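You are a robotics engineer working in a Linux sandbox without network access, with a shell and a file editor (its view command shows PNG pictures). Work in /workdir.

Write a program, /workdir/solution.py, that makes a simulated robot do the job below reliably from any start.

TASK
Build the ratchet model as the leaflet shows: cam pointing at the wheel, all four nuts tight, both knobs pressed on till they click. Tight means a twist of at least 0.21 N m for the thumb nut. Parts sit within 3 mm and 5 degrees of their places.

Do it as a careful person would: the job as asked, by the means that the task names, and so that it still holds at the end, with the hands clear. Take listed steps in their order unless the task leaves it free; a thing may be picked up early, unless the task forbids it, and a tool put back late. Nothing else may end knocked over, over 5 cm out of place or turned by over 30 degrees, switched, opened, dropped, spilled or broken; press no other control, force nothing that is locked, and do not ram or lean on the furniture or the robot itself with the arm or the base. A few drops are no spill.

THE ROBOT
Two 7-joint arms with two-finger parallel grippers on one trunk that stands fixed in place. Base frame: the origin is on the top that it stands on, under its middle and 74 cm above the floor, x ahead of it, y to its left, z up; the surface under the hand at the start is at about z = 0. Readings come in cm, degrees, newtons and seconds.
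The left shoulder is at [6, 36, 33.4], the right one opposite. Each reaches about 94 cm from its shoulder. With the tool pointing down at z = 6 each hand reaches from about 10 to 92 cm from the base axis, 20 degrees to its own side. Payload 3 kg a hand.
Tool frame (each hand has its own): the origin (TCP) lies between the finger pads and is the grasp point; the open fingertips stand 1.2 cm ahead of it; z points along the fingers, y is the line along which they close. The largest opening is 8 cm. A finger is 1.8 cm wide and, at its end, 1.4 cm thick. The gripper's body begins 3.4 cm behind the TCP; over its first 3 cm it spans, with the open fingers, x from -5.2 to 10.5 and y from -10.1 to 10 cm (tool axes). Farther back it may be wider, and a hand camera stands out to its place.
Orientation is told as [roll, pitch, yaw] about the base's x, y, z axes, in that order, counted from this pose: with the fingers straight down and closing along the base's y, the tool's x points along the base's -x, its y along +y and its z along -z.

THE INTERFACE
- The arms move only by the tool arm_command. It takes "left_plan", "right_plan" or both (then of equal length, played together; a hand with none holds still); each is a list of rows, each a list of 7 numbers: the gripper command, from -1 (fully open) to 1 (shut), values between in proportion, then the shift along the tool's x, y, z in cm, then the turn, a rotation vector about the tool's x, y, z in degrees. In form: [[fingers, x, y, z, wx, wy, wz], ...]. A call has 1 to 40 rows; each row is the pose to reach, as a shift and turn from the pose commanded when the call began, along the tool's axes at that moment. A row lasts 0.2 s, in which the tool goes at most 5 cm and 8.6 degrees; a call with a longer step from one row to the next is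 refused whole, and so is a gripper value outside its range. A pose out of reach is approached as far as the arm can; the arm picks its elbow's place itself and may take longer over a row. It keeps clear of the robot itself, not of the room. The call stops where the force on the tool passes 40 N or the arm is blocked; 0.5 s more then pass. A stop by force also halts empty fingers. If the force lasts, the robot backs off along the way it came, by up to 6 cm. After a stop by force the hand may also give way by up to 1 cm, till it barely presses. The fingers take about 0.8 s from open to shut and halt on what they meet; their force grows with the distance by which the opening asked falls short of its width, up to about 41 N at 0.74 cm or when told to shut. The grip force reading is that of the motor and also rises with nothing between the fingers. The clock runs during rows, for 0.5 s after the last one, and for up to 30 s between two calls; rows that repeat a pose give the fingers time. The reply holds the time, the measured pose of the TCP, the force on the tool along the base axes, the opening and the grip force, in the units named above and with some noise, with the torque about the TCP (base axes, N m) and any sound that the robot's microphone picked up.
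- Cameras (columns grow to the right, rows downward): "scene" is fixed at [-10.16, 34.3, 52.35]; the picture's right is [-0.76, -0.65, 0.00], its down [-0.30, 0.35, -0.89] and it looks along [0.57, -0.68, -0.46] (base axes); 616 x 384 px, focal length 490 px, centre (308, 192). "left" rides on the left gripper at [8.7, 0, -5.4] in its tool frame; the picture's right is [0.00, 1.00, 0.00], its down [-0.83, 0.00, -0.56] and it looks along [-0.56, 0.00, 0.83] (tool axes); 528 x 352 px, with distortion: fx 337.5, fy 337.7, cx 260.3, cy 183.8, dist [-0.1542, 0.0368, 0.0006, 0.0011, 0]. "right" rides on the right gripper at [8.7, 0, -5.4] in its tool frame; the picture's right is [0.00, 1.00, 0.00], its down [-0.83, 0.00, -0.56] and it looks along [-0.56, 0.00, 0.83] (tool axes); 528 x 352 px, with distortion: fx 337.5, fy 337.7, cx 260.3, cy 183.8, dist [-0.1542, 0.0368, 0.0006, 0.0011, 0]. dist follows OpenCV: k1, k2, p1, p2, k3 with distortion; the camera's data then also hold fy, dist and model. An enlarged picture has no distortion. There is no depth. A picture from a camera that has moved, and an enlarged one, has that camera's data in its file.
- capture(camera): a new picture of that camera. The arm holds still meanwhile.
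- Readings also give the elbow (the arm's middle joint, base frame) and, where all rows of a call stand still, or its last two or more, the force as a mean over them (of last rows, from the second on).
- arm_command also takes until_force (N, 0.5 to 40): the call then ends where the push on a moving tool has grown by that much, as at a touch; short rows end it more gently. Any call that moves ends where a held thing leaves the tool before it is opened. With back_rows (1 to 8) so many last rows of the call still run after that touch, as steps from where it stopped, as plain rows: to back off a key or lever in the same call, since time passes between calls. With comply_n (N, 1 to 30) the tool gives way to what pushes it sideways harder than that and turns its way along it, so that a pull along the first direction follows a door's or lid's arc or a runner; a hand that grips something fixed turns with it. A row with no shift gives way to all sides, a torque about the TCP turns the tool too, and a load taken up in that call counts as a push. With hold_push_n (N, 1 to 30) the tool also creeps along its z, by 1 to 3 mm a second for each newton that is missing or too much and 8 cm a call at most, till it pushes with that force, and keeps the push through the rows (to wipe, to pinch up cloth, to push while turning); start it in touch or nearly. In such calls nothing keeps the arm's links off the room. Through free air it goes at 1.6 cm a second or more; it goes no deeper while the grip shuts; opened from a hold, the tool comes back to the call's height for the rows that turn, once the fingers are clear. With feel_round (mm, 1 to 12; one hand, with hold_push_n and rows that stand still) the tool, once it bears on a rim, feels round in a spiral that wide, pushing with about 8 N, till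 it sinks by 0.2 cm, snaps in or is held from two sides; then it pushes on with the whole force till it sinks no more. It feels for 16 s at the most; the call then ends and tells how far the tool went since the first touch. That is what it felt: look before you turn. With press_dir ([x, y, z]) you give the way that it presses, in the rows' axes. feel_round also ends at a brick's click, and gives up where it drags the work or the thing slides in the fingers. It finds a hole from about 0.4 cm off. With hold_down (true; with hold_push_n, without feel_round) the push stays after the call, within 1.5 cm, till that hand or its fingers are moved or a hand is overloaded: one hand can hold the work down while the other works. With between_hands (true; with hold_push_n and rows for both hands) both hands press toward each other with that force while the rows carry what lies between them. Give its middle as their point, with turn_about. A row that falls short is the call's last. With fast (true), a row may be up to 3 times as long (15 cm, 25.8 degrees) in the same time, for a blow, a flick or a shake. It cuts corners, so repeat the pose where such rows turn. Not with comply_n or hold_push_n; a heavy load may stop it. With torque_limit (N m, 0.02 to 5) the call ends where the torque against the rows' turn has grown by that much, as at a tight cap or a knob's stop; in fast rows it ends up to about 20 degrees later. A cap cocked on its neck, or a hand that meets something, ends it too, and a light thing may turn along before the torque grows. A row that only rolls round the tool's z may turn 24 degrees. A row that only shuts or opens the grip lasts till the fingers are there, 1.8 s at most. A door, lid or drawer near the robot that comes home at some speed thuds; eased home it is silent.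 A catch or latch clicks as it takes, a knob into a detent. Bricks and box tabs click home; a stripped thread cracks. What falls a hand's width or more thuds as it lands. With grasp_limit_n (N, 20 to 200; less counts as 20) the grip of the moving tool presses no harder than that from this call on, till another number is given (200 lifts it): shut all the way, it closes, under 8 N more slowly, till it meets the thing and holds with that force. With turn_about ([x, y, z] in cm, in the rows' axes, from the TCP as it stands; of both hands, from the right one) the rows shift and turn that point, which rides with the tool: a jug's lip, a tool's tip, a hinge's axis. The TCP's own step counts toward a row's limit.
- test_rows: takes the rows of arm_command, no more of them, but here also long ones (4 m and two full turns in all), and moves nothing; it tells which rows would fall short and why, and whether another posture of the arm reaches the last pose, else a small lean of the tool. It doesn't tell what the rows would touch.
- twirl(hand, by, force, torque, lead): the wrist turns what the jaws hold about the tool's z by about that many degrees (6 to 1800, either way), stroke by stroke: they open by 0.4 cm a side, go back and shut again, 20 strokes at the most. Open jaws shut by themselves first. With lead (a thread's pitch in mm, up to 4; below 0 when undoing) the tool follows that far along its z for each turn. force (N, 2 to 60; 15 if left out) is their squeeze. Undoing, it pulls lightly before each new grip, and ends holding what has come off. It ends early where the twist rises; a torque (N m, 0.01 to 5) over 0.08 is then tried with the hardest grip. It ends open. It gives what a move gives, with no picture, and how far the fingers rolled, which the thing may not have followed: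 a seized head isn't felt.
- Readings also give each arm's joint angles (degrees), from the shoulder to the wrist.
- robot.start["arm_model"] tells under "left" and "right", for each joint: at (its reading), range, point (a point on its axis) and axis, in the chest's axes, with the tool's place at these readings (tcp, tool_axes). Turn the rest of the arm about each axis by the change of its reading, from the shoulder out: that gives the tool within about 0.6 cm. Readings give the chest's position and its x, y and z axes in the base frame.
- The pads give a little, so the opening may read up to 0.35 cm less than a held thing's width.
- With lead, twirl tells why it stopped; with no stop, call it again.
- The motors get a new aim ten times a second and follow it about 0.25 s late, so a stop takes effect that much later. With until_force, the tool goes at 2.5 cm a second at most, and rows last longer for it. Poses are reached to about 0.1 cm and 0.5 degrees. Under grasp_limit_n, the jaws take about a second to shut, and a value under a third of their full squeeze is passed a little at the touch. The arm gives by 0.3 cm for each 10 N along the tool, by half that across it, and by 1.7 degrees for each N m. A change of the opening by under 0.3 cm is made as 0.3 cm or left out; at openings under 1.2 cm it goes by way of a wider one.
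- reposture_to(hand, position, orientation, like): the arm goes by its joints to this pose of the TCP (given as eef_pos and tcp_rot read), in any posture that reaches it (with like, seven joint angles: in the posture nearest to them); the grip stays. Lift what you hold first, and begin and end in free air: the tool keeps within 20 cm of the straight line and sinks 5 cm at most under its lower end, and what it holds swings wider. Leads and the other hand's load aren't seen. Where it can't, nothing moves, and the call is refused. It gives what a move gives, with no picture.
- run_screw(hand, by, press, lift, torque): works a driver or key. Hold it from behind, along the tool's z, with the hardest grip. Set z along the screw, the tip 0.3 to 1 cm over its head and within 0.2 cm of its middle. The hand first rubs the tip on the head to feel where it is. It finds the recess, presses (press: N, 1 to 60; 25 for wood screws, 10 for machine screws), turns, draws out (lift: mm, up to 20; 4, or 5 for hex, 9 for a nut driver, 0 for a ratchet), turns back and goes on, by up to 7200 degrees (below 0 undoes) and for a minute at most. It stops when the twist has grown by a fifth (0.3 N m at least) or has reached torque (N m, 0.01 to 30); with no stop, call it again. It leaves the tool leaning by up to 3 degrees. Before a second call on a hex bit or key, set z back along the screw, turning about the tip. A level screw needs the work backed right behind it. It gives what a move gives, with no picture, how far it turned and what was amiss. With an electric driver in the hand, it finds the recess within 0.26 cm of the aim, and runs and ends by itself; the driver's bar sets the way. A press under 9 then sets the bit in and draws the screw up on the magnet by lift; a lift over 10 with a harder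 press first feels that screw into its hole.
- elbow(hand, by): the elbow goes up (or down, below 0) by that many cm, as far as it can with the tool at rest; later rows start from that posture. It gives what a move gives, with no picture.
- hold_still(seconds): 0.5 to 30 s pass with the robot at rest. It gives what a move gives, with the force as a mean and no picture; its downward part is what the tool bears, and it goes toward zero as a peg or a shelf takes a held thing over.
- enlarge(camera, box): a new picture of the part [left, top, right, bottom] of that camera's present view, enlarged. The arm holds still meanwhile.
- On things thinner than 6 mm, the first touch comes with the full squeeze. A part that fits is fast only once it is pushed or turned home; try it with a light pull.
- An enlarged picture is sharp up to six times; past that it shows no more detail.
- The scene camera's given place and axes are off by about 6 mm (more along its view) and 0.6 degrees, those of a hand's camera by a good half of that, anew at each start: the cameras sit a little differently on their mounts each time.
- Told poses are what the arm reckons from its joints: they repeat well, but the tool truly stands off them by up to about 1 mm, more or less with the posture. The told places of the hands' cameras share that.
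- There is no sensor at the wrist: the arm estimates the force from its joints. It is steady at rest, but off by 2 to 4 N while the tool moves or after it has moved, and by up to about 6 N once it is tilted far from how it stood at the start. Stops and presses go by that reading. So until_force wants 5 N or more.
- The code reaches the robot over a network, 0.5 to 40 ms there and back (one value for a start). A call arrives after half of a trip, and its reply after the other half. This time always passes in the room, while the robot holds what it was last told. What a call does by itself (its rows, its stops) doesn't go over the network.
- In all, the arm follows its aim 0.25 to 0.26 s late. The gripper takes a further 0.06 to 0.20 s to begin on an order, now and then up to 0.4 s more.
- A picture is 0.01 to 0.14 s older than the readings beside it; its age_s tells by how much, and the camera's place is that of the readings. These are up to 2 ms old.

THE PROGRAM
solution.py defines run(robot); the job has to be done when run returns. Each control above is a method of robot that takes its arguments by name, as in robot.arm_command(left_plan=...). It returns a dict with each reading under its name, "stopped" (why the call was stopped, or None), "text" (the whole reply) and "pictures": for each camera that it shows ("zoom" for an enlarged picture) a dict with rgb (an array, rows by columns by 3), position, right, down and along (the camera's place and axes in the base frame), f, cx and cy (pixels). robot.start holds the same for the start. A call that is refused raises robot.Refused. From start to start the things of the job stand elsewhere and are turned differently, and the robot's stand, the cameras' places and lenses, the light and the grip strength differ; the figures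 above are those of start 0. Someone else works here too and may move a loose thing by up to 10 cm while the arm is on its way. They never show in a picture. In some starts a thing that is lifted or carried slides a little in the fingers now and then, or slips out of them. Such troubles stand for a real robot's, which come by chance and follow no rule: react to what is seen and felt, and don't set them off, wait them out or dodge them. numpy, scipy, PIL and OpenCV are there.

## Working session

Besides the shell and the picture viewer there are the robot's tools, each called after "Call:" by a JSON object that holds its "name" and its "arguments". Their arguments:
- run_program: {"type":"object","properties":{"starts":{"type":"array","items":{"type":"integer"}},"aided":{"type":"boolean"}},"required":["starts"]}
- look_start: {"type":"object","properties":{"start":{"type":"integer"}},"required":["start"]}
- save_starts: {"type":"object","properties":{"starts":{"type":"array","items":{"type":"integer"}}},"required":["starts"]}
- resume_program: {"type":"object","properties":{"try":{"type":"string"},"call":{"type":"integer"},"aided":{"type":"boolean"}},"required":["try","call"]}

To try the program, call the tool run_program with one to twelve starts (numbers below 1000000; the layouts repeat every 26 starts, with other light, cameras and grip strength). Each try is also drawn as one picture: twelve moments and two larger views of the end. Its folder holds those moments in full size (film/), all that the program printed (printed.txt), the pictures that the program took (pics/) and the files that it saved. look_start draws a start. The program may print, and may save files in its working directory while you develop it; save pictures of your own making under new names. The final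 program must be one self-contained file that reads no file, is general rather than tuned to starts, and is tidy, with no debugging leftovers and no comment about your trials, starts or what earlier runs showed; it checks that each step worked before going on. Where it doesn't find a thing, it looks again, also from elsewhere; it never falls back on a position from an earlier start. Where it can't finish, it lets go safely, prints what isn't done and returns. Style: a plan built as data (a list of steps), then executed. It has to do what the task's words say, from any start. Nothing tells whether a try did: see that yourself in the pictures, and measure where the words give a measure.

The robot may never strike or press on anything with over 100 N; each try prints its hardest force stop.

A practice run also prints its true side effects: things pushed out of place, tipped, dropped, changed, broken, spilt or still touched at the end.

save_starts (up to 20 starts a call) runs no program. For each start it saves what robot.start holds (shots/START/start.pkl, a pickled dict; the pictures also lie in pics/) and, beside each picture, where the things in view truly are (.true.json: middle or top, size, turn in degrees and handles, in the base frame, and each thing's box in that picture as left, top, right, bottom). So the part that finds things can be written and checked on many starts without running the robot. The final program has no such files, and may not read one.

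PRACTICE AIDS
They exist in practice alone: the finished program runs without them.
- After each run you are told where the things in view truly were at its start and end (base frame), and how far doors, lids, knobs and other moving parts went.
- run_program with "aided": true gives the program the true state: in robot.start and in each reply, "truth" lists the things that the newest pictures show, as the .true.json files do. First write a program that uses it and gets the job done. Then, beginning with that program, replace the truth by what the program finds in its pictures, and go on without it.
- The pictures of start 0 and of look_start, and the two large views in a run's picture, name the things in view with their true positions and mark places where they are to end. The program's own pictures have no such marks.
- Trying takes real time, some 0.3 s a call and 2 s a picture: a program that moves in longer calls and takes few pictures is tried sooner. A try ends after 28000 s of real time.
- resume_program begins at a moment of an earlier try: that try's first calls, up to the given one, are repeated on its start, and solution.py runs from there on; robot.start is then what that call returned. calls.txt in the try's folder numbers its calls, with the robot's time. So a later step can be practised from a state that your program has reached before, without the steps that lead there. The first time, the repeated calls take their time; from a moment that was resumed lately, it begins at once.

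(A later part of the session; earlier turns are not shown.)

```bash
cd /workdir; cat src/6_fitting_b.py src/7_scene.py
```

```text
# ---------------------------------------------------------------- finding a part that has fallen

ANYHOW, AT_REST = (0.5, 0.5, 0.5, 15, 15, 15), (0.5, 0.5, 0.5, 0, 0, 15)


class Outlines:
    """The directions of the edges and the colour in one view, in cells of a millimetre at some distance."""

    def __init__(self, view, kind, point, others):
        self.view, self.kind = view, kind
        self.scale = min(length(point - view.frame[:3, 3]) / view.focal / 0.1, 1)
        colour, unknown = view.coloured(kind.colour), view.unblocked.copy()
        for other, prism in ((other, prism) for other in others for prism in other.kind.prisms):
            corners = view.project(carry(other.frame, prism.corners()))
            if other.kind.colour == kind.colour and prism.own:
                fill(colour, corners, 0.4 * (other.kind is WHEEL))
            if prism.radius < 2 and length(prism.outline - prism.outline[0]).max() < 7 and prism.high > prism.low:
                fill(unknown, corners, 0.3)
            cv2.polylines(unknown, [cv2.convexHull(np.int32(corners.clip(-9999, 9999)))], True, 0.3, int(3 / self.scale))
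        layers = np.dstack([view.tones, colour, unknown * view.unblocked]) * np.float32([1, 1.5, 1.5, 1, 1])
        layers = np.dstack([cv2.resize(layer, None, fx=self.scale, fy=self.scale, interpolation=cv2.INTER_AREA)
                            for layer in np.moveaxis(layers, -1, 0)])
        down, across = np.gradient(layers[..., :3], axis=(0, 1))
        slopes = np.dstack([(across ** 2 - down ** 2).sum(-1), 2 * (across * down).sum(-1), (across ** 2 + down ** 2).sum(-1)])
        slopes = cv2.GaussianBlur(slopes, (0, 0), 0.9)
        field = np.dstack([slopes[..., :2] / (slopes[..., 2:] + 4e-4), layers[..., 3] - 0.6]) * layers[..., 4:]
        self.half = int(14 * length(kind.corners - kind.centre).max())
        self.field = cv2.copyMakeBorder(field, *[self.half] * 4, cv2.BORDER_CONSTANT)

    def cells(self, points):
        return (self.view.project(points) + 0.5) * self.scale - 0.5

    def scores(self, frame):
        """How well the part, as it shows in this pose, fits with its centre at each cell."""
        points, directions, _ = edge_points(self.kind, carry(inverse(frame), self.view.frame[:3, 3]))
        cells, middle = self.cells(carry(frame, points)), self.cells(carry(frame, self.kind.centre))
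        along = self.cells(carry(frame, points + 0.01 * directions)) - cells
        angles, weights = 2 * np.arctan2(along[:, 1], along[:, 0]), (10 * length(along)).clip(0, 1) / 100
        template = np.zeros((2 * self.half + 1, 2 * self.half + 1, 3), np.float32)
        columns, rows = np.rint(cells - middle + self.half).clip(0, 2 * self.half).astype(int).T
        np.add.at(template[..., :2], (rows, columns), -np.c_[np.cos(angles), np.sin(angles)] * weights[:, None])
        faces = np.zeros(template.shape[:2], np.float32)
        for prism in (prism for prism in self.kind.prisms if prism.own):
            fill(faces, self.cells(carry(frame, prism.corners())) - middle + self.half, 1)
        template[..., 2] = faces * 0.7 * weights.sum() / max(faces.sum(), 1)
        return cv2.matchTemplate(self.field, template, cv2.TM_CCORR) - 0.4 * weights.sum()


def lying_poses(kind, centre, step):
    """The poses in which a part may lie with its centre at a point, rest by rest."""
    return [[upright(*centre, yaw) @ rest for yaw in range(0, 360, step if kind.closing or abs(rest[2, 2]) < 0.5 else 360)]
            for rest in kind.rests]


def glimpses(kind, view, others):
    """The places in a view that look most like the part, each as a match taken to lie a little over the table."""
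    aim = view.on_level(view.size / 2, 2.0)
    outlines, matches = Outlines(view, kind, aim, others), []
    for frames in lying_poses(kind, aim, 15):
        scores = np.array([outlines.scores(frame) for frame in frames])
        best = scores.max(0)
        peaks = np.argwhere((best == ndimage.maximum_filter(best, 25)) & (best > -0.1))
        for row, column in sorted(peaks, key=lambda peak: -best[tuple(peak)])[:20]:
            centre = view.on_level(np.array([column + 0.5, row + 0.5]) / outlines.scale - 0.5, aim[2])
            match = refine(kind, pose(centre - aim) @ frames[scores[:, row, column].argmax()], [view], others, ANYHOW)
            match.score = best[row, column] + match.support
            matches.append(match)
    return matches


def examine(kind, views, eye, point, others):
    """Fit a part that lies anyhow, at any height, near the line of sight from a place to a point."""
    matches = []
    sight = point + (np.arange(0.3, 9, 0.12)[:, None] - point[2]) * (eye - point) / (eye - point)[2]
    centres = (sight[:, None, None] + grid((-1.5, -1.5), 0.1, (31, 31), 0)).reshape(-1, 3)
    fields = [Outlines(view, kind, point, ()) for view in views]
    cells = [np.rint(field.cells(centres)).clip(0, field.view.size * field.scale - 1.5).astype(int).T for field in fields]

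    def rated(frame):
        scores = np.mean([field.scores(frame)[rows, columns] for field, (columns, rows) in zip(fields, cells)], 0)
        return scores.max(), pose(centres[scores.argmax()] - carry(frame, kind.centre)) @ frame

    def best_of(frames):
        return max(map(rated, frames), key=lambda pair: pair[0])[1]

    def fit(start, slack, credit):
        match = refine(kind, start, views, others, slack, (0.4, 0.25, 0.15, 0.1, 0.1))
        match.score = match.count * (match.support - 0.4 + credit)
        return match

    for frames in lying_poses(kind, point, 12):
        start = best_of(frames)
        opposite = [frame for frame in frames if np.trace(frame[:3, :3].T @ start[:3, :3]) < 0]
        for start in [start] + [best_of(opposite) for _ in opposite[:1]]:
            matches.append(fit(start, AT_REST, 0.04))
            for step in (20, 12, 7):
                tilts = [np.zeros(3)] + [step * turn("z", heading)[0] for heading in range(0, 360, 60)]
                start = best_of(nudged(start, np.r_[0, 0, 0, tilt], pose(carry(start, kind.centre))) for tilt in tilts)
            matches.append(fit(start, ANYHOW, 0))
    best = max(matches, key=lambda match: match.score)
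    flipped = nudged(best.frame, (0, 0, 0, 0, 180, 0) if kind is BLOCK else (0, 0, 0, 180, 0, 0), best.frame @ pose(kind.centre))
    if kind.reversible:
        best.frame = max(best.frame, flipped, key=lambda frame: frame[2, 2])
    elif kind in (GREEN_PAWL, RED_PAWL):
        best.frame = max(best.frame, flipped, key=lambda frame: tip_support(kind, frame, views, others))
    return best


def tip_support(kind, frame, views, others):
    """How well the edges at a pawl's tip are met: only there does it differ from itself upside down."""
    found = [find_edges(view, kind, frame, others, 0.25) for view in views]
    misses = np.concatenate([np.where(edges.strong, edges.misses(frame), 1)[edges.points[:, 0] < -5.05] for edges in found])
    return np.exp(-(misses / 0.06) ** 2).sum() / max(len(misses), 1)


# ---------------------------------------------------------------- the survey of the table

MAP = grid(CORNER, CELL, CELLS, 0)
WORK_WIDTH = 90.0    # the stretch of table, from the side wall on, that is searched


def table_masks(views):
    """From one place: where bare table shows on the map, where something warmer does, and what shows at all."""
    tones, seen = flatten(views, lambda view: view.tones, MAP)
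    tones = cv2.GaussianBlur(np.float32(tones), (0, 0), 1.3)
    warm, green = np.moveaxis(tones[..., 1:] - views[0].camera.tint, -1, 0)
    even = seen & (length(np.hypot(*np.gradient(tones, axis=(0, 1))) * (1, 1.5, 1.5)) < 0.04) & (warm < 0.2)
    labels, _ = ndimage.label(cv2.morphologyEx(np.uint8(even), cv2.MORPH_OPEN, np.ones((4, 4))))
    wide_and_grey = (grown(np.uint8(labels == 0), 3.5) == 0) & (np.abs(warm) < 0.05) & (np.abs(green) < 0.04)
    return np.isin(labels, labels[wide_and_grey]), seen & (warm > 0.1), seen


def bulky(mask):
    """The parts of a mask that are wider than any loose part."""
    return cv2.morphologyEx(np.uint8(mask), cv2.MORPH_OPEN, np.ones((int(10 / CELL) + 1,) * 2))


def side_wall(bare, warm):
    """The straight line at which the table gives way to the wall on the robot's right."""
    along, best = np.arange(0, 70, 1.0), (0, None)
    for yaw in np.arange(-8, 8.1, 0.5):
        normal, run = turn("z", yaw)[:2, 1], turn("z", yaw)[:2, 0]
        offsets = np.arange(-96, -44, CELL)
        line = offsets[:, None, None] * normal + along[:, None] * run

        def band(mask, distances):
            return np.mean([at_cells(mask, line + distance * normal) for distance in distances], 0)
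        scores = (band(bare, (1.5, 2.5, 3.5)) * band(warm, (-0.25, -1, -3)) * (1 - band(warm, (0.25, 0.75)))).sum(1)
        best = max(best, (scores.max(), (normal, offsets[scores.argmax()] + 0.3)), key=lambda pair: pair[0])
    return best[1] if best[0] > 12 else None


class Scene:
    """What is known about the table, and the looking that keeps it up to date."""

    def __init__(self, room):
        self.room, self.stations, self.sightings = room, [], []
        self.fallen = set()    # the kinds of which a part has fallen: they cannot be taken to stand upright

    def things(self, kind):
        return [thing for thing in self.room.things if thing.kind is kind]

    def loose(self, kind):
        return [thing for thing in self.things(kind) if thing.seat is None]

    def others(self, thing):
        return [other for other in self.room.things if other is not thing]

    def look_from(self, camera, eye, target):
        camera.aim(eye, target)
        views = camera.quarters()
        if camera.tint is None:
            tones, seen = flatten(views, lambda view: view.tones, grid((14, -46), 0.5, (70, 90), 0))
            colours = tones[seen][:, 1:]
            camera.tint = np.median(colours, 0)
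            for reach in (0.1, 0.05, 0.03):
                camera.tint = np.median(colours[length(colours - camera.tint) < reach], 0)
        return views

    def look_over(self, camera, point, height=40):
        """Pictures of a point and what is round it, from as nearly overhead as the arm allows."""
        towards = np.array([34.0, -20.0]) - point[:2]
        for aside, rise in ((0, 0), (6, 2), (13, 4), (22, 8)):
            try:
                eye = point[:2] + aside * towards / max(length(towards), 1)
                return self.look_from(camera, (*eye, height + rise), (*point[:2], 0))
            except Trouble:
                continue
        raise Trouble("no place to look from")

    def chart(self):
        """Draw the walls and the fixed things into the room from all survey pictures."""
        bare, warm, seen = (np.any(masks, 0) for masks in zip(*map(table_masks, self.stations)))
        wall = side_wall(bare, warm & ~bare) or self.room.walls[0]
        normal, offset = wall
        ahead = np.array([normal[1], -normal[0]])
        beside, before = MAP[..., :2] @ normal - offset, MAP[..., :2] @ ahead
        depth = max(np.percentile(before[bare & (beside > 1) & (beside < 20)], 99.5), 68)
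        self.room.walls = [wall, (-ahead, -depth)]
        free = bare | self.footprints() | (beside < 2) | (before < 14) | (~seen & (before < 40) & (beside < 70))
        fixed = ~free & (grown(bulky(~free), 1.5) > 0)
        fixed = cv2.morphologyEx(np.uint8(fixed & (before < depth)), cv2.MORPH_OPEN, np.ones((15, 15)))
        fronts = np.where(fixed, before, np.inf).min(0)
        edge = np.percentile(np.r_[fronts[(fronts > 45) & (fronts < 60)], 60], 25)
        leaflet = np.abs(ndimage.median_filter(fronts, int(8 / CELL)) - edge) < 1.5    # it stands at the back and leans away
        nearer = np.maximum.accumulate(fixed * (fronts <= 45), axis=0)
        inside = ndimage.distance_transform_edt(nearer) * CELL
        heights = np.maximum(nearer * (3 + 5 * inside), leaflet * (before > edge) * (1 + 2.2 * (before - edge)))
        self.room.fixtures = np.float32(np.minimum(heights, TALLEST))
        self.room.update()

    def footprints(self):
        mask = np.zeros(CELLS, np.uint8)
        for thing in self.room.things:
            for prism in thing.kind.prisms:
                mask |= outline_mask(thing, prism)[0]
        return grown(mask, 1.5) > 0

    def explained(self, view, point):
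        """Whether a point lies, in a view, on a thing that is already known."""
        pixel, margin = view.project(point), 0.5 * view.focal / length(point - view.frame[:3, 3])
        return any(cv2.pointPolygonTest(cv2.convexHull(np.float32(view.project(carry(thing.frame, prism.corners())))),
                                        tuple(map(float, pixel)), True) > -margin
                   for thing in self.room.things for prism in thing.kind.prisms)

    def identify(self, camera, views, kind, frame):
        """Enlarge a likely place and tell which part of that colour stands there."""
        middle = carry(frame, kind.middle)
        views = [camera.close(middle, 7 if kind in (BASE, COVER) else kind.reach + 2.5)] + views * (kind in (BASE, COVER))
        matches = [recognise(rival, views, middle, 2 + length(rival.middle[:2]), self.room.things)
                   for rival in KINDS if rival.colour == kind.colour]
        best = max(filter(None, matches), key=lambda match: match.score, default=None)
        if DEBUG: DEBUG('identify', views, kind, frame, matches)
        return best if best and best.support > 0.55 and best.shown > 0.55 else None

    def in_area(self, point):
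        normal, offset = self.room.walls[0]
        return -6 < point[0] < 72 and -1.5 < point[:2] @ normal - offset < WORK_WIDTH

    def candidates(self, views, blocked, kind):
        fixed = 1 - grown(1 - bulky(blocked & ~self.footprints()), 1.5)
        for _, frame in likely_places(kind, views, views[0].aimed_at(), views[0].frame[2, 3], close=False):
            middle = carry(frame, kind.middle)
            if self.in_area(middle) and (kind is BASE or not at_cells(fixed, middle)) and not self.explained(views[0], middle):
                yield frame

    def scan(self, camera, views):
        """Add the parts that the views show and that are not known yet."""
        bare, _, seen = table_masks(views)
        for kind in (kind for kind in KINDS if not self.sure_of(kind) and kind not in self.fallen):
            for frame in itertools.islice(self.candidates(views, seen & ~bare, kind), kind.count + 2):
                if self.sure_of(kind):
                    break
                match = self.identify(camera, views, kind, frame)
                if match and match.kind not in self.fallen and not self.explained(views[0], carry(match.frame, match.kind.middle)):
                    thing = Thing(match.kind, match.frame, match.support)
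                    self.sightings.append((thing, views[0], views[0].project(carry(thing.frame, thing.kind.middle))))
                    self.room.things.append(thing)
                    for doubtful in sorted(self.things(match.kind), key=lambda thing: -thing.support)[match.kind.count:]:
                        self.room.things.remove(doubtful)

    def sure_of(self, kind):
        return sum(thing.support > 0.7 for thing in self.things(kind)) >= kind.count

    def calibrate(self, camera):
        """Measure the camera's mounting, from pictures of the base while only the wrist turns."""
        arm, base, views = camera.arm, self.things(BASE)[0], []
        sweep = np.linspace(-145, 145, 6)
        for lean, height in itertools.product((0, 15, 30, 45), (17, 21)):
            tools = [upright(*base.frame[:2, 3], 0, yaw) @ pose(axes=turn("y", lean)) @ pose((0, 0, height), FINGERS_DOWN)
                     for yaw in range(0, 360, 30)]
            joints = np.vstack([arm.chain.postures(tool) for tool in tools])[::5, None].repeat(len(sweep), 1)
            joints[..., 6] = sweep
            gaps = arm.gap(joints).min(1) if len(joints) else np.zeros(0)
            if (gaps > 2).any():
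                break
        else:
            raise Trouble("no room to look at the base")
        for posture in joints[np.argmin(arm.awkwardness(joints[:, 0], gaps) + 1000 * (gaps <= 2))]:
            if views:
                arm.spin(posture[6] - arm.joints[6])
            else:
                arm.travel(posture)
            arm.settle()
            views.append(camera.wide())
        standing = upright(*base.frame[:2, 3], 0, yaw_of(base.frame))
        for start in (standing, best_shift(BASE, standing, views, self.others(base), 2.0)):
            match = refine(BASE, start, views, self.others(base), (1, 1, 0, 0.15, 0.15, 5),
                           (1.2, 0.7, 0.4, 0.2, 0.1), mount_slack=(0.4, 0.4, 0.7, 0.4, 0.4, 0.4))
            if DEBUG: DEBUG('calibrate', views, BASE, base.frame, [match])
            if match.support > 0.75:
                break
            camera.mount = np.zeros(6)
        else:
            raise Astray(base)
        for thing, view, pixel in self.sightings:
            shift = view.on_level(pixel, thing.kind.level) - carry(thing.frame, thing.kind.middle)
            thing.frame = pose(shift) @ thing.frame
        self.move_base(match.frame)
        camera.calibrated, self.sightings = True, []

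    def move_base(self, frame):
        """Note a new pose for the base and for all that is built on it."""
        base = self.things(BASE)[0]
        base.frame = levelled(frame)
        for thing in self.room.things:
            if thing.seat is not None:
                thing.frame = base.frame @ thing.seat

    def find_base(self, views, guesses=()):
        """Find the base anew, at one of some guessed poses or by its colour."""
        base = self.things(BASE)[0]
        loose = [thing for thing in self.others(base) if thing.seat is None]
        by_colour = [frame @ upright(0, 0, 0, 180 * (frame[0, :2] @ base.frame[0, :2] < 0))
                     for _, frame in likely_places(BASE, views, base.frame[:3, 3], 14)[:2]]
        match = max((locate(BASE, frame, views, loose, 1.5) for frame in (*guesses, *by_colour, base.frame)),
                    key=lambda match: match.support * (match.shown > 0.25))
        if DEBUG: DEBUG('findbase', views, BASE, base.frame, [match])
        if match.support < 0.65:
            raise Astray(base)
        self.move_base(match.frame)

    def review(self, camera, point):
        """Look again round a point: forget the loose things that are gone from there, and add what is new."""
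        views = self.look_over(camera, point)
        for thing in [thing for thing in self.room.things if thing.seat is None and thing.kind is not BASE]:
            if length(thing.frame[:2, 3] - point[:2]) < 9:
                close = [camera.close(carry(thing.frame, thing.kind.middle), min(thing.kind.reach + 2, 7))]
                match = locate(thing.kind, thing.frame, close, self.others(thing))
                if match.support > 0.55:
                    thing.frame = match.frame
                elif match.shown > 0.7:
                    self.room.things.remove(thing)
        self.scan(camera, views)
        self.room.update()

    def lookouts(self, first):
        """Points from over which the whole table is seen, the nearest to a given one first."""
        normal, offset = self.room.walls[0]
        points = [np.array([x, (offset + beside - x * normal[0]) / normal[1]])
                  for x in (16, 34, 52) for beside in np.arange(8, WORK_WIDTH, 17)]
        return sorted(points, key=lambda point: length(point - first[:2]))

    def search(self, camera, first, kinds=KINDS):
        """Look all over the table until no part of these kinds is missing."""
        for point in self.lookouts(first):
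            if not set(self.missing()) & set(kinds):
                break
            with suppress(Trouble):
                self.scan(camera, self.look_over(camera, point))
                self.room.update()

    def hunt(self, camera, kind, first):
        """Look for a missing part that may lie anyhow: round a point, on the base, then all over the table."""
        leads, tried = [], []
        for point in [first, self.things(BASE)[0].centre] + self.lookouts(first):
            if kind not in self.missing():
                break
            with suppress(Trouble):
                view = stitched(self.look_over(camera, point, height=36))
                leads += [(match.score, view.frame[:3, 3], view.on_level(view.project(carry(match.frame, kind.centre)), 2))
                          for match in glimpses(kind, view, self.room.things) if match.score > 0.6]
            leads = [lead for lead in leads if self.in_area(lead[2]) and at_cells(self.room.fixtures, lead[2]) < 6]
            for _ in range(3):
                leads = [lead for lead in leads if all(length(lead[2] - place) > 1.5 for place in tried)]
                if leads and kind in self.missing():
                    _, eye, place = max(leads, key=lambda lead: lead[0])
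                    tried.append(place)
                    self.inspect(camera, kind, eye, place)

    def inspect(self, camera, kind, eye, point):
        """Look from several sides at a point that was seen from a place; note the part if it lies there."""
        views, radius = [], length(kind.corners - kind.centre).max() + 3
        bearing = np.degrees(np.arctan2(eye[1] - point[1], eye[0] - point[0]))
        for offset, heading in itertools.product(((10, 0, 24), (16, 0, 36)), (0, 120, 240, 60, 180, 300)):
            if len(views) < 3:
                with suppress(Trouble):
                    camera.aim(point + turn("z", bearing + heading) @ offset, point)
                    views.append(camera.close(point, radius))
        if len(views) < 2:
            return
        match = examine(kind, views, eye, point, self.room.things)
        if DEBUG: DEBUG('inspect', views, kind, pose(point), [match])
        thing = Thing(kind, match.frame, 1.0)
        taken = any(other.clearance(thing.centre) < 0.1 for other in self.room.things if other.kind is not BASE)
        if match.support > 0.55 and match.shown > 0.4 and carry(thing.frame, kind.corners)[:, 2].min() > -0.5 and not taken:
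            if not thing.toppled:
                height = thing.frame[2, 3]
                thing.frame = upright(*thing.frame[:2, 3], height * (height > 0.25), yaw_of(thing.frame))
            self.room.things.append(thing)
            self.room.update()

    def find(self, camera, kind, point):
        """Look for a missing part from a point outwards."""
        if kind not in self.fallen:
            self.review(camera, point)
        self.hunt(camera, kind, point)

    def find_again(self, camera, thing):
        self.room.things = self.others(thing)
        self.find(camera, thing.kind, thing.centre)

    def missing(self):
        return [kind for kind in KINDS if len(self.things(kind)) < kind.count]
```

```bash
cd /workdir; cat src/8_planner.py
```

```text
# ---------------------------------------------------------------- ways to take a thing and to put it down

CARRY_HEIGHT = 10.5    # of a part's underside above the table: clear of the studs and shafts
# ways out from a grasp, as (across the closing line, up); the later ones serve where there is no room for the first
LIFTS = ((0, CARRY_HEIGHT), (6, CARRY_HEIGHT), (-6, CARRY_HEIGHT), (0, 5), (8, 7), (-8, 7))
LEANS = (0, 12, -12, 24, -22, 36, -30, 45, 52, 58)


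@dataclass
class Approach:
    """A pose at which the hand works, and the posture in free air from which the arm goes straight to it."""
    tool: np.ndarray
    joints: np.ndarray
    hover: np.ndarray
    lift: np.ndarray
    opening: float
    cost: float


@dataclass
class Way:
    """One hold that serves both to take a thing and to put it down.  A rough one turns the thing as it shuts."""
    arm: Arm
    thing: Thing
    take: Approach
    put: Approach
    rough: bool = False


def finger_depth(lean):
    """How far below the TCP the fingers reach when the tool leans about the closing line."""
    return FINGERTIP * np.cos(np.radians(lean)) + 0.9 * np.abs(np.sin(np.radians(lean)))


def grip_for(kind, yaw, lean):
    """The tool's pose in a part's frame, with the fingertips at their height."""
    return upright(0, 0, kind.tips + finger_depth(lean), yaw) @ pose(axes=turn("y", lean) @ FINGERS_DOWN)


def turned_round(kind, frame):
    """The poses that are as good as this one for a part of this kind."""
    return [frame] if kind.closing else [frame @ upright(0, 0, 0, yaw) for yaw in range(0, 360, 15)]


def stances(arms, leans):
    """Pairs of an arm and a lean: upright before leaning, the first arm before the second."""
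    return sorted(itertools.product(arms, leans), key=lambda pair: abs(pair[1]) + 20 * arms.index(pair[0]))


def release_opening(kind):
    return kind.width + 0.45


class Planner:
    """Finds ways for a hand to come down on one thing and on the place where it is to go."""

    def __init__(self, room, thing):
        room.update([thing])
        self.room, self.thing, self.kind = room, thing, thing.kind
        self.others = [other for other in room.things if other is not thing]
        self.feet = np.vstack([GUARDS[GUARD_LINK == 0] + (x, y, 0.1, 0) for x, y in SHOULDERS.values()])
        self.near, self.wide = grown(room.fixtures, 0.25), grown(room.fixtures, 1)

    def hand_costs(self, tools, opening, also=()):
        """For each tool pose: 0 where the hand has room, more where it is cramped, inf where it does not fit."""
        tools, hand = np.reshape(tools, (-1, 4, 4)), guards_at(opening)[GUARD_LINK == HAND]
        shoulder = ball_gaps(carry(tools, hand[:, :3]), hand[:, 3], self.feet[:, :3], self.feet[:, 3]) - 0.1
        costs, free = np.full(len(tools), np.inf), np.flatnonzero(shoulder > 0.15)
        for some in (free[start:start + 300] for start in range(0, len(free), 300)):
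            points = carry(tools[some], hand_points(opening))
            walls = self.room.to_walls(points).min(1)
            if length(tools[some, :2, 3]).min() < 25:
                walls = np.minimum(walls, 0.5 + ball_gaps(points, np.zeros(points.shape[1]), MAST[:22, :3], MAST[:22, 3]))
            near, wide = ((points[..., 2] - at_cells(heights, points)).min(1) for heights in (self.near, self.wide))
            gaps = np.where((walls < 0.6) | (near < 0.15), 0, shoulder[some].clip(None, 1))
            for thing in (*self.others, *also):
                close = (gaps > 0.15) & (length(tools[some, :2, 3] - thing.frame[:2, 3]) < thing.kind.extent + 16)
                gaps[close] = np.minimum(gaps[close], thing.clearance(points[close]).min(1))
            costs[some] = np.where(gaps > 0.15, 10.0 * (walls < 1.6) + 10.0 * (wide < 0.15) + 20 * (1 - gaps), np.inf)
        return costs

    def approaches(self, arm, tools, openings, lifts, also=(), extra_costs=0):
        """Ways to reach any of some tool poses from above, the cheap ones first."""
        tools = np.array(tools)
        fits = np.array([self.hand_costs(tools, opening, also) + 4 * rank for rank, opening in enumerate(openings)]) + extra_costs
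        for failed in arm.failed:
            unlike = np.abs((tools - failed) * (2, 2, 2, 0.3)).max((1, 2))
            fits += np.where(unlike > 0.2, 20 * (1 - unlike).clip(0), np.inf)
        order = np.argsort(fits.min(0))[:np.isfinite(fits.min(0)).sum()]
        for batch in (order[start:start + 24] for start in range(0, min(len(order), 720), 24)):
            postures = [arm.chain.postures(tool) for tool in tools[batch]]
            joints, which = np.vstack(postures), np.repeat(batch, list(map(len, postures)))
            roomy = arm.roomy(joints)
            joints, which = joints[roomy], which[roomy]
            for rank, (across, up) in enumerate(lifts if roomy.any() else ()):
                shifts = across * np.cross(tools[which, :3, 1], (0, 0, 1)) + (0, 0, up)
                hovers, costs = arm.rises(joints, shifts)
                costs = costs + fits.min(0)[which] + 8 * rank
                bests = (np.where(which == index, costs, np.inf).argmin() for index in set(which[costs < np.inf]))
                for k in sorted(bests, key=lambda k: costs[k]):
                    tool, opening = tools[which[k]], openings[fits[:, which[k]].argmin()]
                    steps = np.outer((0.12, 0.25, 0.45, 0.7, 1), shifts[k])
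                    if self.hand_costs(pose(steps) @ tool, opening, also).max() < np.inf and (not across or self.clears(steps)):
                        yield Approach(tool, joints[k], hovers[k], shifts[k], opening, costs[k])

    def clears(self, shifts):
        """Whether the thing, so shifted, stays clear of the others."""
        points = carry(self.thing.frame, self.kind.corners) + shifts[:, None]
        return all(thing.clearance(points).min() > 0.4 for thing in self.others)

    def puts(self, arm, grip, goals, facing=None):
        """Ways to bring the thing to any of some goals; with the camera towards a point, if one is given."""
        tools = np.array([frame @ grip for goal in goals for frame in turned_round(self.kind, goal)])
        costs = 0 if facing is None else (tools[:, :2, 0] * (facing - tools[:, :2, 3])).sum(1)
        return self.approaches(arm, tools, [release_opening(self.kind)], [(0, CARRY_HEIGHT - goals[0][2, 3])], (), costs)

    def ways(self, arms, start, goals, leans=LEANS):
        """Proper holds that take the thing from a pose to any of some goals, best first."""
        kind = self.kind
        for arm, lean in stances(arms, leans):
            found = []
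            for grip in (grip_for(kind, yaw, lean) for yaw in kind.closing or (0,)):
                tools, openings = [frame @ grip for frame in turned_round(kind, start)], (kind.width + 1.6, kind.width + 0.8)
                takes = list(itertools.islice(self.approaches(arm, tools, openings, LIFTS, [Thing(kind, start)]), 3))
                put = next(self.puts(arm, grip, goals), None) if takes else None
                found += [Way(arm, self.thing, take, put) for take in takes if put]
            yield from sorted(found, key=lambda way: way.take.cost + way.put.cost)

    def sweep(self, arm):
        """An upright hold on a round thing from which the hand can turn far, and how far it can."""
        grip, opening, angles = grip_for(self.kind, 0, 0), self.kind.width + 0.8, np.arange(-155.0, 156, 5)
        tools, options = [frame @ grip for frame in turned_round(self.kind, self.thing.frame)], []
        for approach in self.approaches(arm, tools, [opening], [(0, CARRY_HEIGHT - self.thing.frame[2, 3])]):
            turns = angles[angles >= approach.joints[6]] - approach.joints[6]
            joints = approach.joints + turns[:, None] * np.eye(7)[6]
            free = arm.gap(joints, working=True, other=arm.other.rest) > 0.7
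            free &= self.hand_costs(arm.chain.tool(joints), opening) < np.inf
            stroke = turns[np.logical_and.accumulate(free)].max(initial=0)
            options += [(approach.cost + 6000 / stroke, approach, stroke)] if stroke > 60 else []
        return min(options, key=lambda option: option[0], default=None)

    def pinches(self, headings, count=30000):
        """Holds picked at random on the thing as it lies: the tool poses, the points pinched, and how poor each hold is."""
        kind, frame, random = self.kind, self.thing.frame, self.room.random
        leans, heights = random.uniform(-42, 62, count), random.uniform(0.4, kind.height - 0.35, count)
        axes = turn("yz", np.c_[leans, random.choice(headings, count)]) @ FINGERS_DOWN
        anchors = carry(frame, np.c_[random.choice(kind.spine, count), np.zeros(count), heights])
        offsets = random.uniform((-0.7, -3, -0.3), (0.7, 3, 0.9), (count, 3))
        offsets[::2, 1] = 0
        places = anchors - (axes @ offsets[..., None])[..., 0]
        places[:, 2] = np.maximum(places[:, 2], carry(frame, kind.corners)[:, 2].min().clip(0) + 0.22 + finger_depth(leans))
        across, aside, ahead = ((anchors - places)[:, None] @ axes)[:, 0].T
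        inside = np.minimum(0.9 - np.abs(across), FINGERTIP - ahead)    # how far within the pads the point lies
        widths = np.ptp(axes[:, :, 1] @ frame[:3, :3] @ kind.corners.T, axis=1)
        costs = (30 * (0.8 - inside).clip(0) + (2 + 2 * anchors[:, 2]) * np.abs(aside) + 0.1 * np.abs(leans)
                 + 2 * length(anchors - self.thing.centre) + 2 * (widths - widths.min()))
        return pose(places, axes)[inside > 0.25], anchors[inside > 0.25], costs[inside > 0.25]

    def rough_ways(self, arms, spots, headings=range(360), swing=0):
        """Holds at any turn and off the middle: the shutting fingers pull the thing in.

        On the way to one of the spots it may be swung about the closing line, towards upright."""
        (tools, anchors, costs), random = self.pinches(headings), self.room.random
        swings = random.choice((1, -1), len(tools)) * swing * random.uniform(0.85, 1, len(tools))
        swung = pose(axes=Rotation.from_rotvec(tools[:, :3, 1] * swings[:, None], degrees=True).as_matrix()) @ pose(-anchors)
        ends, frames = swung @ tools, swung @ self.thing.frame
        ends[:, :3, 3] -= ends[:, :3, 1] * (ends[:, :3, 1] * ends[:, :3, 3]).sum(1)[:, None]
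        ends[:, 2, 3] -= carry(frames, self.kind.corners)[..., 2].min(1)
        drops = (0.2 - lowest_of_hand(ends)).clip(0)
        ends[:, 2, 3] += drops
        askew = np.abs(tilt_of(frames) - (tilt_of(self.thing.frame) - swing))
        costs = costs + 20 * drops + askew
        good = np.flatnonzero((drops < 0.7) & (askew < 15) & (lowest_of_hand(tools) > 0.15) & ((costs < 42) | (not swing)))
        good = good[self.hand_costs(tools[good], 2.0) < np.inf]
        tools, ends, costs = tools[good], ends[good], costs[good]
        for arm in arms if len(good) else ():
            for take in itertools.islice(self.approaches(arm, tools, (3.2, 4.5, 6.2, OPEN), LIFTS, [self.thing], costs), 8):
                end = ends[np.abs(tools - take.tool).sum((1, 2)).argmin()]
                puts = (put for spot in spots for put in self.approaches(
                    arm, [upright(*spot, yaw) @ end for yaw in range(0, 360, 15)], [max(take.opening, 4.5)], LIFTS[:1]))
                yield from (Way(arm, self.thing, take, put, rough=True) for put in itertools.islice(puts, 1))

    def rightings(self, arms):
        """Holds that take a toppled thing to a free spot and turn it towards upright, or at least get it into the open."""
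        frame, spots = self.thing.frame, list(self.free_spots(arms))
        tilt = tilt_of(frame)
        if tilt < 35:
            yield from self.ways(arms, frame, [upright(*spot, yaw) for spot in spots[:3] for yaw in range(0, 360, 60)])
        if tilt < 150:
            heading = np.degrees(np.arctan2(frame[1, 2], frame[0, 2]))
            yield from self.rough_ways(arms, spots, (heading, heading + 180), min(tilt, 90))
        else:
            yield from self.rough_ways(arms, spots, yaw_of(frame) + np.arange(90, 450, 180 if self.kind.closing else 5), 90)
        yield from self.rough_ways(arms, spots)

    def free_spots(self, arms, reserved=False):
        """Places on the table with room for the thing and for a hand, the most open one first."""
        heights = np.maximum(self.room.heights([self.thing]), reserved * np.float32(BASE.height))
        clear, open_above = (ndimage.distance_transform_edt(heights <= limit) * CELL for limit in (0, 4.5))
        clear = clear - max(self.kind.extent, self.kind.height * self.thing.toppled)
        robot = np.min([length(MAP[..., :2] - foot) for foot in [(0, 0)] + [arm.chain.foot[:2, 3] for arm in arms]], 0)
        scores = np.minimum.reduce([4 * clear, open_above, self.room.to_walls(MAP), robot - 11]).clip(None, 12)
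        scores -= 0.05 * length(MAP[..., :2] - (34, -25)) + 99 * ((clear < 1) | (scores < 3) | (MAP[..., 0] < 14))
        for _ in range(6):
            spot = MAP[np.unravel_index(scores.argmax(), CELLS)]
            if scores.max() > -50:
                yield spot
            scores[length(MAP - spot) < 8] = -99

    def stops(self, arms, goal, leans, reserved=False):
        """For some free spots: the poses on each from which a hold takes the thing to its goal, if it has one."""
        for spot in self.free_spots(arms, reserved):
            frames = [upright(*spot, yaw) for yaw in range(0, 360, 30 if self.kind.closing else 360)]
            if frames := [frame for frame in frames if goal is None or any(self.ways(arms, frame, [goal], leans))]:
                yield frames

    def relays(self, arms, goal, leans, reserved=False):
        """Holds that take the thing to a stop on the way to its goal."""
        spots = []
        for frames in itertools.islice(self.stops(arms, goal, leans, reserved), 3):
            spots.append(frames[0][:3, 3])
            yield from self.ways(arms, self.thing.frame, frames)
        yield from self.rough_ways(arms, spots) if spots else ()


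# ---------------------------------------------------------------- drawing the base out to where the hands can work on it

GRIP_ON_POSTS = [(*MAIN_POST, FACE + 1.6)] + [(*stud, FACE + 5.8) for stud in STUDS]
# places on the base, and how far from a shoulder they must be for the work on them
ROOM_FOR_WORKS, ROOM_FOR_SPACERS, ROOM_FOR_NUTS = (PAWL_PINS + BLOCK_PINS + [MAIN_POST], 21.0), (STUDS, 17.5), (STUDS, 22.5)
POST_OPENING = 3.0
GYRATION = 66.0    # cm squared: how the base's friction is spread, and so how readily it turns when it is drawn


@dataclass
class Haul:
    """A straight pull on one of the base's posts."""
    arm: Arm
    post: np.ndarray
    take: Approach
    shift: np.ndarray
    swept: np.ndarray     # the cells of the map that it needs free
    blockers: list


def crowding(room, arms, frames, need, spare=0.0):
    """For each pose of the base: by how many cm some places on it are too near the robot's body or the fixed things."""
    places, radius = need
    places = np.array([carry(frame, [(*place, 0) for place in places]) for frame in frames])
    shoulders = np.min([length(places[..., :2] - arm.chain.foot[:2, 3]) for arm in arms], 0)
    tall = np.minimum(at_cells(ndimage.distance_transform_edt(room.fixtures < 9) * CELL, places), room.to_walls(places) - 6)
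    room_left = np.min([shoulders - radius, length(places) - min(radius - 4, 15.5), tall - 7], 0)
    return (spare - room_left).clip(0).sum(1)


def drawn_along(frame, post, way, distance):
    """The poses that the base takes, cm by cm, when one of its posts is drawn along a direction."""
    frames = [frame]
    for _ in range(distance):
        place = carry(frames[-1], post) * (1, 1, 0)
        lever = place[:2] - frames[-1][:2, 3]
        spin = np.degrees((lever[0] * way[1] - lever[1] * way[0]) / (GYRATION + lever @ lever))
        frames.append(upright(*place + way, spin) @ pose(-place) @ frames[-1])
    return frames


def hauls(room, arms, base, need):
    """Pulls that bring the base nearer to meeting a need for room, best first."""
    planner, slab, options = Planner(room, base), BASE.prisms[0], []
    rim = np.vstack([np.linspace(a, b, 8) for a, b in zip(slab.corners([0]), np.roll(slab.corners([0]), 1, 0))])
    outlines = [np.vstack([carry(thing.frame, prism.corners([0])) for prism in thing.kind.prisms]) for thing in planner.others]
    points, firsts = np.vstack(outlines), np.cumsum([0] + list(map(len, outlines)))[:-1]
    for post, heading in itertools.product(np.array(GRIP_ON_POSTS), range(0, 360, 15)):
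        way = turn("z", heading)[:, 0]
        frames = drawn_along(base.frame, post, way, 14)
        gaps = np.array([length((np.abs(carry(inverse(frame), points)[:, :2]) - slab.outline[0]).clip(0)) for frame in frames])
        gaps = np.minimum.reduceat(gaps, firsts, axis=1)
        blocking = np.logical_or.accumulate(gaps < np.minimum(gaps[0] - 0.3, 2.5 + 0.1 * np.arange(15)[:, None]))
        stuck = np.logical_or.accumulate([at_cells(planner.wide, carry(frame, rim)).any() for frame in frames])
        pushed = max(0, (base.frame[:3, :3] @ post) @ -way)
        options += [(blocking[n] @ [2.5 + 0.6 * thing.kind.extent for thing in planner.others] + (0.3 + 0.05 * pushed) * n, post, heading, frames[:n + 1], blocking[n])
                    for n in range(2, 15) if not stuck[n]]
    ends = [option[3][-1] for option in options] + [base.frame]
    now, later = (crowding(room, arms, ends, need, spare=1.2) for need in (need, ROOM_FOR_NUTS))
    costs = 8 * now[:-1] + 0.6 * later[:-1].clip(None, 20) + 3 * (later[:-1] > 1) + [option[0] for option in options]
    for index in (index for index in np.argsort(costs)[:200] if now[index] < 0.7 * now[-1]):
        _, post, heading, frames, blocking = options[index]
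        shift, blockers = (len(frames) - 1) * turn("z", heading)[:, 0], list(itertools.compress(planner.others, blocking))
        planner.others = [thing for thing in room.things if thing is not base and thing not in blockers]
        tools = [upright(*carry(base.frame, post), heading + side) @ pose(axes=FINGERS_DOWN) for side in (90, 270)]
        tools = [tool for tool in tools if all(
            planner.hand_costs(pose(share * shift) @ tool, POST_OPENING, [Thing(BASE, frame)]) < np.inf
            for share, frame in zip(np.linspace(0, 1, len(frames)), frames))]
        for arm in arms if tools else ():
            for take in planner.approaches(arm, tools, [POST_OPENING], [(0, CARRY_HEIGHT + 1 - post[2])], [base]):
                path, possible = arm.chain.follow(take.joints[None], shift)
                if (possible and arm.gap(path, working=True, other=arm.other.rest).min() > 0.5
                        and arm.rises(path[-1], take.lift)[1] < np.inf):
                    swept = np.max([outline_mask(Thing(BASE, frame), slab)[0] for frame in frames], 0)
                    yield Haul(arm, post, take, shift, grown(swept, 4), blockers)
        planner.others = [thing for thing in room.things if thing is not base]
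```

```bash
cd /workdir; sed -n 1,330p src/9_job.py
```

```text
# ---------------------------------------------------------------- the work

IN_HAND = (0.15, 0.15, 0.05, 0, 0, 2)
SLID_IN_HAND = (0.3, 0.08, 0.3, 0.5, 4, 1.5)
ON_SEAT = (0.05, 0.05, 0.5, 0, 0, 10)
HAUL_LIFT = 0.8    # the base slides evenly only while the corner that is drawn is eased off the table
THREAD_LEAD = 0.125 / 360    # cm for each degree
OVERTURN = 120    # how far a nut is turned past the end of its thread before it is tried
TEST_ROLL, TIGHT_TWIST = 60, 0.1    # degrees; N m that the arm still reads on average once the fingers have slid
TRIES = 8


@dataclass
class Place:
    """Where a part belongs on the base."""
    kind: Kind
    seat: np.ndarray    # its pose when it is home
    entry: float        # height of the top of what it goes onto
    rest: float = 0.0   # how high over its seat it stays until it is screwed or pressed home
    beside: tuple = ()  # the places of the parts that could swing into its way


class Builder:
    """Carries out the steps of the plan."""

    def __init__(self, robot):
        self.room = Room()
        self.scene = Scene(self.room)
        self.arms = [Arm(robot, side, self.room) for side in ("right", "left")]
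        self.arms[0].other, self.arms[1].other = self.arms[::-1]
        for arm in self.arms:
            arm.camera = Camera(arm)
        self.arm = self.arms[0]    # the one at work
        self.origin = None         # where its load was taken up
        self.target = np.eye(4)    # the pose that it last set out for
        self.strayed = set()       # the kinds of which a part has been missed at its place

    @property
    def base(self):
        return self.scene.things(BASE)[0]

    def seated(self, place):
        """The part that has been put in a place, if any."""
        return next((thing for thing in self.scene.things(place.kind)
                     if thing.seat is not None and apart(thing.seat, place.seat) < 1), None)

    # ------------------------------------------------------------ looking

    def clear_up(self):
        """Take both hands from wherever they start to their resting places, high over the table."""
        balls = np.vstack([arm.chain.balls(arm.joints) for arm in self.arms])
        radii = np.tile(BALLS[:, 3], 2) + 2
        near_walls = [(np.array([0.0, 1.0]), -52.0), (np.array([-1.0, 0.0]), -72.0)]
        self.room.walls = [(normal, min(offset, (balls[:, :2] @ normal - radii).min())) for normal, offset in near_walls]
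        for arm in self.arms[::-1]:
            if arm.tool[2, 3] < TALLEST + 6:
                arm.move(raised(arm.tool, TALLEST + 6 - arm.tool[2, 3]), until_force=15)
            arm.travel(arm.rest)
        self.room.walls = near_walls

    def survey(self):
        """Find the wall, the fixed things and the parts, and measure the right hand's camera on the base."""
        scene, camera = self.scene, self.arm.camera
        if not scene.stations:
            self.clear_up()
        self.room.things, scene.sightings = [], []
        for eye, target in (((34, -36, 52), (36, -46, 0)), ((38, -32, 56), (38, -54, 0)), ((30, -26, 50), (32, -40, 0))):
            views = scene.look_from(camera, eye, target)
            if wall := side_wall(*table_masks(views)[:2]):
                break
        else:
            raise Trouble("the table's edge was not found")
        self.room.walls[0], scene.stations = wall, [views]
        scene.scan(camera, views)
        for x, y, target_x, target_y in STATIONS:
            with suppress(Trouble):
                scene.stations.append(scene.look_from(camera, (x, wall[1] + y, 48), (target_x, wall[1] + target_y, 0)))
                scene.scan(camera, scene.stations[-1])
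        scene.chart()
        scene.search(camera, self.arm.tool[:3, 3], [BASE])
        if not scene.things(BASE):
            raise Trouble("the base was not found")
        scene.calibrate(camera)
        scene.chart()
        if scene.missing():
            scene.search(camera, self.arm.tool[:3, 3])
            scene.chart()

    def use(self, arm):
        """Make an arm the working one."""
        self.room.update([arm.load])
        arm.other.travel(arm.other.rest, tolerance=4)
        self.arm = arm
        if not arm.camera.calibrated:
            self.scene.look_from(arm.camera, (34, -8, 50), (34, -12, 0))
            self.scene.calibrate(arm.camera)

    def close_up(self, thing, margin):
        return self.arm.camera.close(carry(thing.frame, thing.kind.middle), min(thing.kind.reach + margin, 6))

    def measure_base(self, views):
        base, others, slack = self.base, self.scene.others(self.base), (0.5, 0.5, 0.08, 0.1, 0.1, 2)
        match = refine(BASE, base.frame, views, others, slack)
        if match.support < 0.8:
            match = max(match, locate(BASE, base.frame, views, others, 1.0, slack), key=lambda match: match.support)
        if DEBUG: DEBUG('base', views, BASE, base.frame, [match])
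        if match.support < 0.6:
            raise Astray(base)
        self.scene.move_base(match.frame)

    def measure_seated(self, thing, overhead=False):
        """See how a part sits on the base; returns how far it is from its seat."""
        if overhead:
            self.scene.look_over(self.arm.camera, carry(thing.frame, thing.kind.middle), height=26)
        self.measure_base([self.arm.camera.wide()])
        views = [self.close_up(thing, 1.0)] + [self.arm.camera.wide() for _ in range(thing.kind is COVER)]
        others = self.scene.others(thing)
        match = max(refine(thing.kind, thing.frame, views, others, ON_SEAT),
                    locate(thing.kind, thing.frame, views, others, 0.5, ON_SEAT), key=lambda match: match.support)
        if DEBUG: DEBUG('placed', views, thing.kind, thing.frame, [match])
        error = unscrew(inverse(thing.frame) @ match.frame)
        if match.support > 0.45 and match.shown > 0.04 and length(error[:2]) < 0.3:
            return error
        if overhead:
            raise Astray(thing, "is not in its place")
        return self.measure_seated(thing, overhead=True)

    def check_hold(self):
        """See how the load sits in the fingers."""
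        arm, thing = self.arm, self.arm.load
        views = [self.close_up(thing, 0.8)]
        match = locate(thing.kind, thing.frame, views, reach=0.3, slack=IN_HAND)
        if match.support < 0.7:
            slid = locate(thing.kind, thing.frame, views, reach=1.0, slack=SLID_IN_HAND, tool=arm.tool)
            match = slid if slid.support > match.support + 0.25 else match
        if DEBUG: DEBUG('hold', views, thing.kind, thing.frame, [match])
        if match.support > 0.5:
            arm.grip, thing.frame = inverse(arm.tool) @ match.frame, match.frame

    # ------------------------------------------------------------ taking and putting down

    def come_over(self, arm, approach):
        self.use(arm)
        self.target = approach.tool
        arm.travel(approach.hover)
        if not arm.load:
            arm.set_fingers(approach.opening)
        arm.settle()

    def first_approach(self, planner, tools, opening, lift):
        for arm in self.arms:
            for approach in planner.approaches(arm, tools, [opening], [(0, lift)]):
                return arm, approach
        raise Trouble(f"the {planner.kind.name} is out of reach")

    def descend(self, approach, tool):
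        """Go down from over a pose to it, with empty fingers; tells whether the way was free."""
        arm = self.arm
        arm.move(pose(0.75 * approach.lift) @ tool)
        for force in (8, 9):
            if not arm.move(tool, until_force=force)["stopped"] or arm.tool[2, 3] < tool[2, 3] + 0.2:
                return True
        arm.failed.append(approach.tool)
        return False

    def take(self, way):
        arm, thing, approach, kind = way.arm, way.thing, way.take, way.thing.kind
        grip, others = inverse(thing.frame) @ approach.tool, self.scene.others(thing)

        def note(match, least):
            if match.support > least:
                thing.frame = match.frame if kind.closing or thing.toppled else pose(match.frame[:3, 3], thing.frame[:3, :3])
            elif match.shown > 0.3:
                raise Astray(thing)

        self.come_over(arm, approach)
        views = [self.close_up(thing, 1.2)] + [arm.camera.wide() for _ in range(kind is COVER)]
        match = locate(kind, thing.frame, views, others)
        if match.support < 0.75 and thing.frame[2, 3] < 0.3 and not thing.toppled:
            rival = recognise(kind, views, carry(thing.frame, kind.middle), 2, others)
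            match = rival if rival and rival.support > match.support + 0.1 else match
        if DEBUG: DEBUG('hover', views, kind, thing.frame, [match])
        note(match, 0.35)
        change = unscrew(inverse(approach.tool) @ thing.frame @ grip)
        if length(change[:3]) > 1.2 or length(change[3:]) > 12:
            raise Trouble(f"the {kind.name} stands otherwise than was thought")
        if not self.descend(approach, thing.frame @ grip):
            raise Astray(thing)
        if not way.rough:
            views.append(self.close_up(thing, 0.6))
            near = locate(kind, thing.frame, views[-1:], others, 0.3)
            if DEBUG: DEBUG('grasp', views, kind, thing.frame, [near])
            if near.support < 0.12 and near.shown > 0.3:
                raise Astray(thing)
            start = near.frame if near.support > 0.4 else thing.frame
            note(refine(kind, start, views, others, (0.2, 0.2, 0.1, 0, 0, 2), (0.2, 0.1)), 0.3)
            arm.move(thing.frame @ grip)
        arm.set_fingers(0)
        if DEBUG: print('   width', arm.width, arm.settle()[arm.side + '_finger_force'])
        if arm.width < 0.7 or not (way.rough or -0.8 < arm.width - kind.width < 0.25):
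            raise Astray(thing, "is not between the fingers")
        if way.rough:
            thing.frame = pose(arm.tool[:3, 1] * ((arm.tool[:3, 3] - thing.centre) @ arm.tool[:3, 1])) @ thing.frame
        arm.load, arm.grip = thing, inverse(arm.tool) @ thing.frame
        self.origin = Approach(arm.tool, arm.joints, approach.hover, approach.lift, approach.opening, 0)
        if arm.shift(approach.lift)["stopped"]:
            raise Trouble(f"the {kind.name} caught on something")

    def set_down(self, approach):
        """Put the load on the table."""
        arm, thing = self.arm, self.arm.load
        self.come_over(arm, approach)
        arm.move(pose(0.15 * approach.lift) @ approach.tool, until_force=10)
        arm.move(raised(approach.tool, 0.6), until_force=10)
        arm.move(raised(approach.tool, -min(0.3, lowest_of_hand(approach.tool) - 0.05)), step=0.3, until_force=7)
        arm.load, thing.frame = None, upright(*thing.frame[:2, 3], 0, yaw_of(thing.frame))
        arm.set_fingers(min(arm.width + 0.8, max(approach.opening, arm.width + 0.5)))
        arm.move(pose(approach.lift) @ approach.tool)
        self.room.update()
        return thing

    def relay(self, way):
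        """Move a thing to a free spot on the table."""
        self.take(way)
        thing = self.set_down(way.put)
        if way.rough:
            self.arm.set_fingers(OPEN)
            self.scene.find_again(self.arm.camera, thing)

    def way_to_free(self, thing):
        """A way to take a loose neighbour of a thing to a distance."""
        neighbours = [other for other in self.scene.others(thing) if other.seat is None and other.kind is not BASE
                      and not other.toppled and apart(other.frame, thing.frame) < 11 + other.kind.extent]
        reserved = length(MAP[..., :2] - thing.centre[:2]) < 14
        return first(way for other in sorted(neighbours, key=lambda other: apart(other.frame, thing.frame))
                     for way in Planner(self.room, other).relays(self.arms, None, LEANS, reserved))

    def fetch(self, place):
        """Take up a part for a place, in a hold that will put it there; one that has fallen is seen to first."""
        kind, leans = place.kind, (0,) if place.kind is NUT else LEANS
        for _ in range(10):
            goal = self.base.frame @ place.seat
            if not self.scene.loose(kind):
                self.scene.find(self.arm.camera, kind, goal[:3, 3])
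            loose = sorted(self.scene.loose(kind), key=lambda thing: (not thing.toppled, apart(thing.frame, goal)))
            if not loose:
                raise Trouble(f"no {kind.name} was found")
            planners = [Planner(self.room, thing) for thing in [thing for thing in loose if thing.frame[2, 3] > 0.3] or loose]
            if loose[0].toppled:
                way = first(Planner(self.room, loose[0]).rightings(self.arms))
            elif way := first(way for planner in planners for way in planner.ways(self.arms, planner.thing.frame, [goal], leans)):
                return self.take(way)
            else:
                way = first(way for planner in planners for way in planner.relays(self.arms, goal, leans))
                if not way and not any(planners[0].stops(self.arms, goal, leans)) and self.make_room(([place.seat[:2, 3]], 26.0)):
                    continue
            way = way or self.way_to_free(loose[0])
            if not way:
                break
            self.relay(way)
        raise Trouble(f"no way was found to bring the {kind.name} to its place")

    # ------------------------------------------------------------ building

    def make_room(self, need):
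        """Draw the base away from the robot's body until some places on it can be worked on; tells whether it was moved."""
        for count in range(8):
            if not crowding(self.room, self.arms, [self.base.frame], need)[0]:
                break
            haul = first(hauls(self.room, self.arms, self.base, need))
            if not haul:
                break
            if not haul.blockers:
                self.draw_base(haul)
            for thing in haul.blockers:
                way = first(Planner(self.room, thing).relays(self.arms, None, LEANS, haul.swept))
                if not way:
                    raise Trouble(f"the {thing.kind.name} cannot be moved out of the base's way")
                self.relay(way)
        return count > 0

    def draw_base(self, haul):
        arm, base = haul.arm, self.base
        grip = inverse(base.frame) @ haul.take.tool
        self.come_over(arm, haul.take)
        self.measure_base([arm.camera.wide()])
        if not self.descend(haul.take, base.frame @ grip):
            raise Astray(base, "is in the hand's way")
        arm.set_fingers(0)
        if not 0.5 < arm.width < 1.4:
            raise Astray(base, "is not between the fingers")
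        start, pieces = arm.tool, int(length(haul.shift) / 4) + 1
        arm.shift((0, 0, HAUL_LIFT), step=0.2)
        for _ in range(pieces):
            if arm.shift(haul.shift / pieces, step=0.15)["stopped"] or arm.width < 0.5:
                arm.failed.append(haul.take.tool)
                break
            if DEBUG: print('   drawn', arm.force, arm.width, (arm.tool - start)[:3, 3].round(1))
        else:
            arm.shift((0, 0, -HAUL_LIFT), step=0.2)
        arm.set_fingers(POST_OPENING)
        place = arm.tool[:3, 3] * (1, 1, 0)
        arm.shift(haul.take.lift + (0, 0, start[2, 3] - arm.tool[2, 3]))
        distance = round(length(place[:2] - start[:2, 3]))
        spin = yaw_of(drawn_along(base.frame, haul.post, haul.shift / length(haul.shift), distance)[-1])
        guesses = [upright(*place, spin + error) @ pose(-haul.post * (1, 1, 0)) for error in (0, 10, -10, 20, -20)]
        self.scene.move_base(guesses[0])
        self.room.update()
        self.scene.find_base(self.scene.look_over(arm.camera, base.frame[:3, 3]), guesses)
        if DEBUG: print('   base turned', wrapped(yaw_of(base.frame) - spin).round(), 'more than thought')

    def bring(self, place):
        """Carry the load to just above what it goes onto; returns the seat that it is lined up with, and the approach."""
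        arm, thing = self.arm, self.arm.load
        approach = first(Planner(self.room, thing).puts(arm, inverse(arm.grip), [self.base.frame @ place.seat], self.base.centre[:2]))
        if not approach:
            raise Trouble(f"this hold does not bring the {thing.kind.name} to its place")
        seat = inverse(self.base.frame) @ approach.tool @ arm.grip
        seat = place.seat if thing.kind.closing else pose(place.seat[:3, 3], turn("z", yaw_of(seat)))

        def go_to(height, **guards):
            return arm.move(raised(self.base.frame @ seat, height - seat[2, 3]) @ inverse(arm.grip), **guards)

        self.come_over(arm, approach)
        self.check_hold()
        views = [arm.camera.wide()]
        self.measure_base(views)
        arm.failed.append(approach.tool)
```

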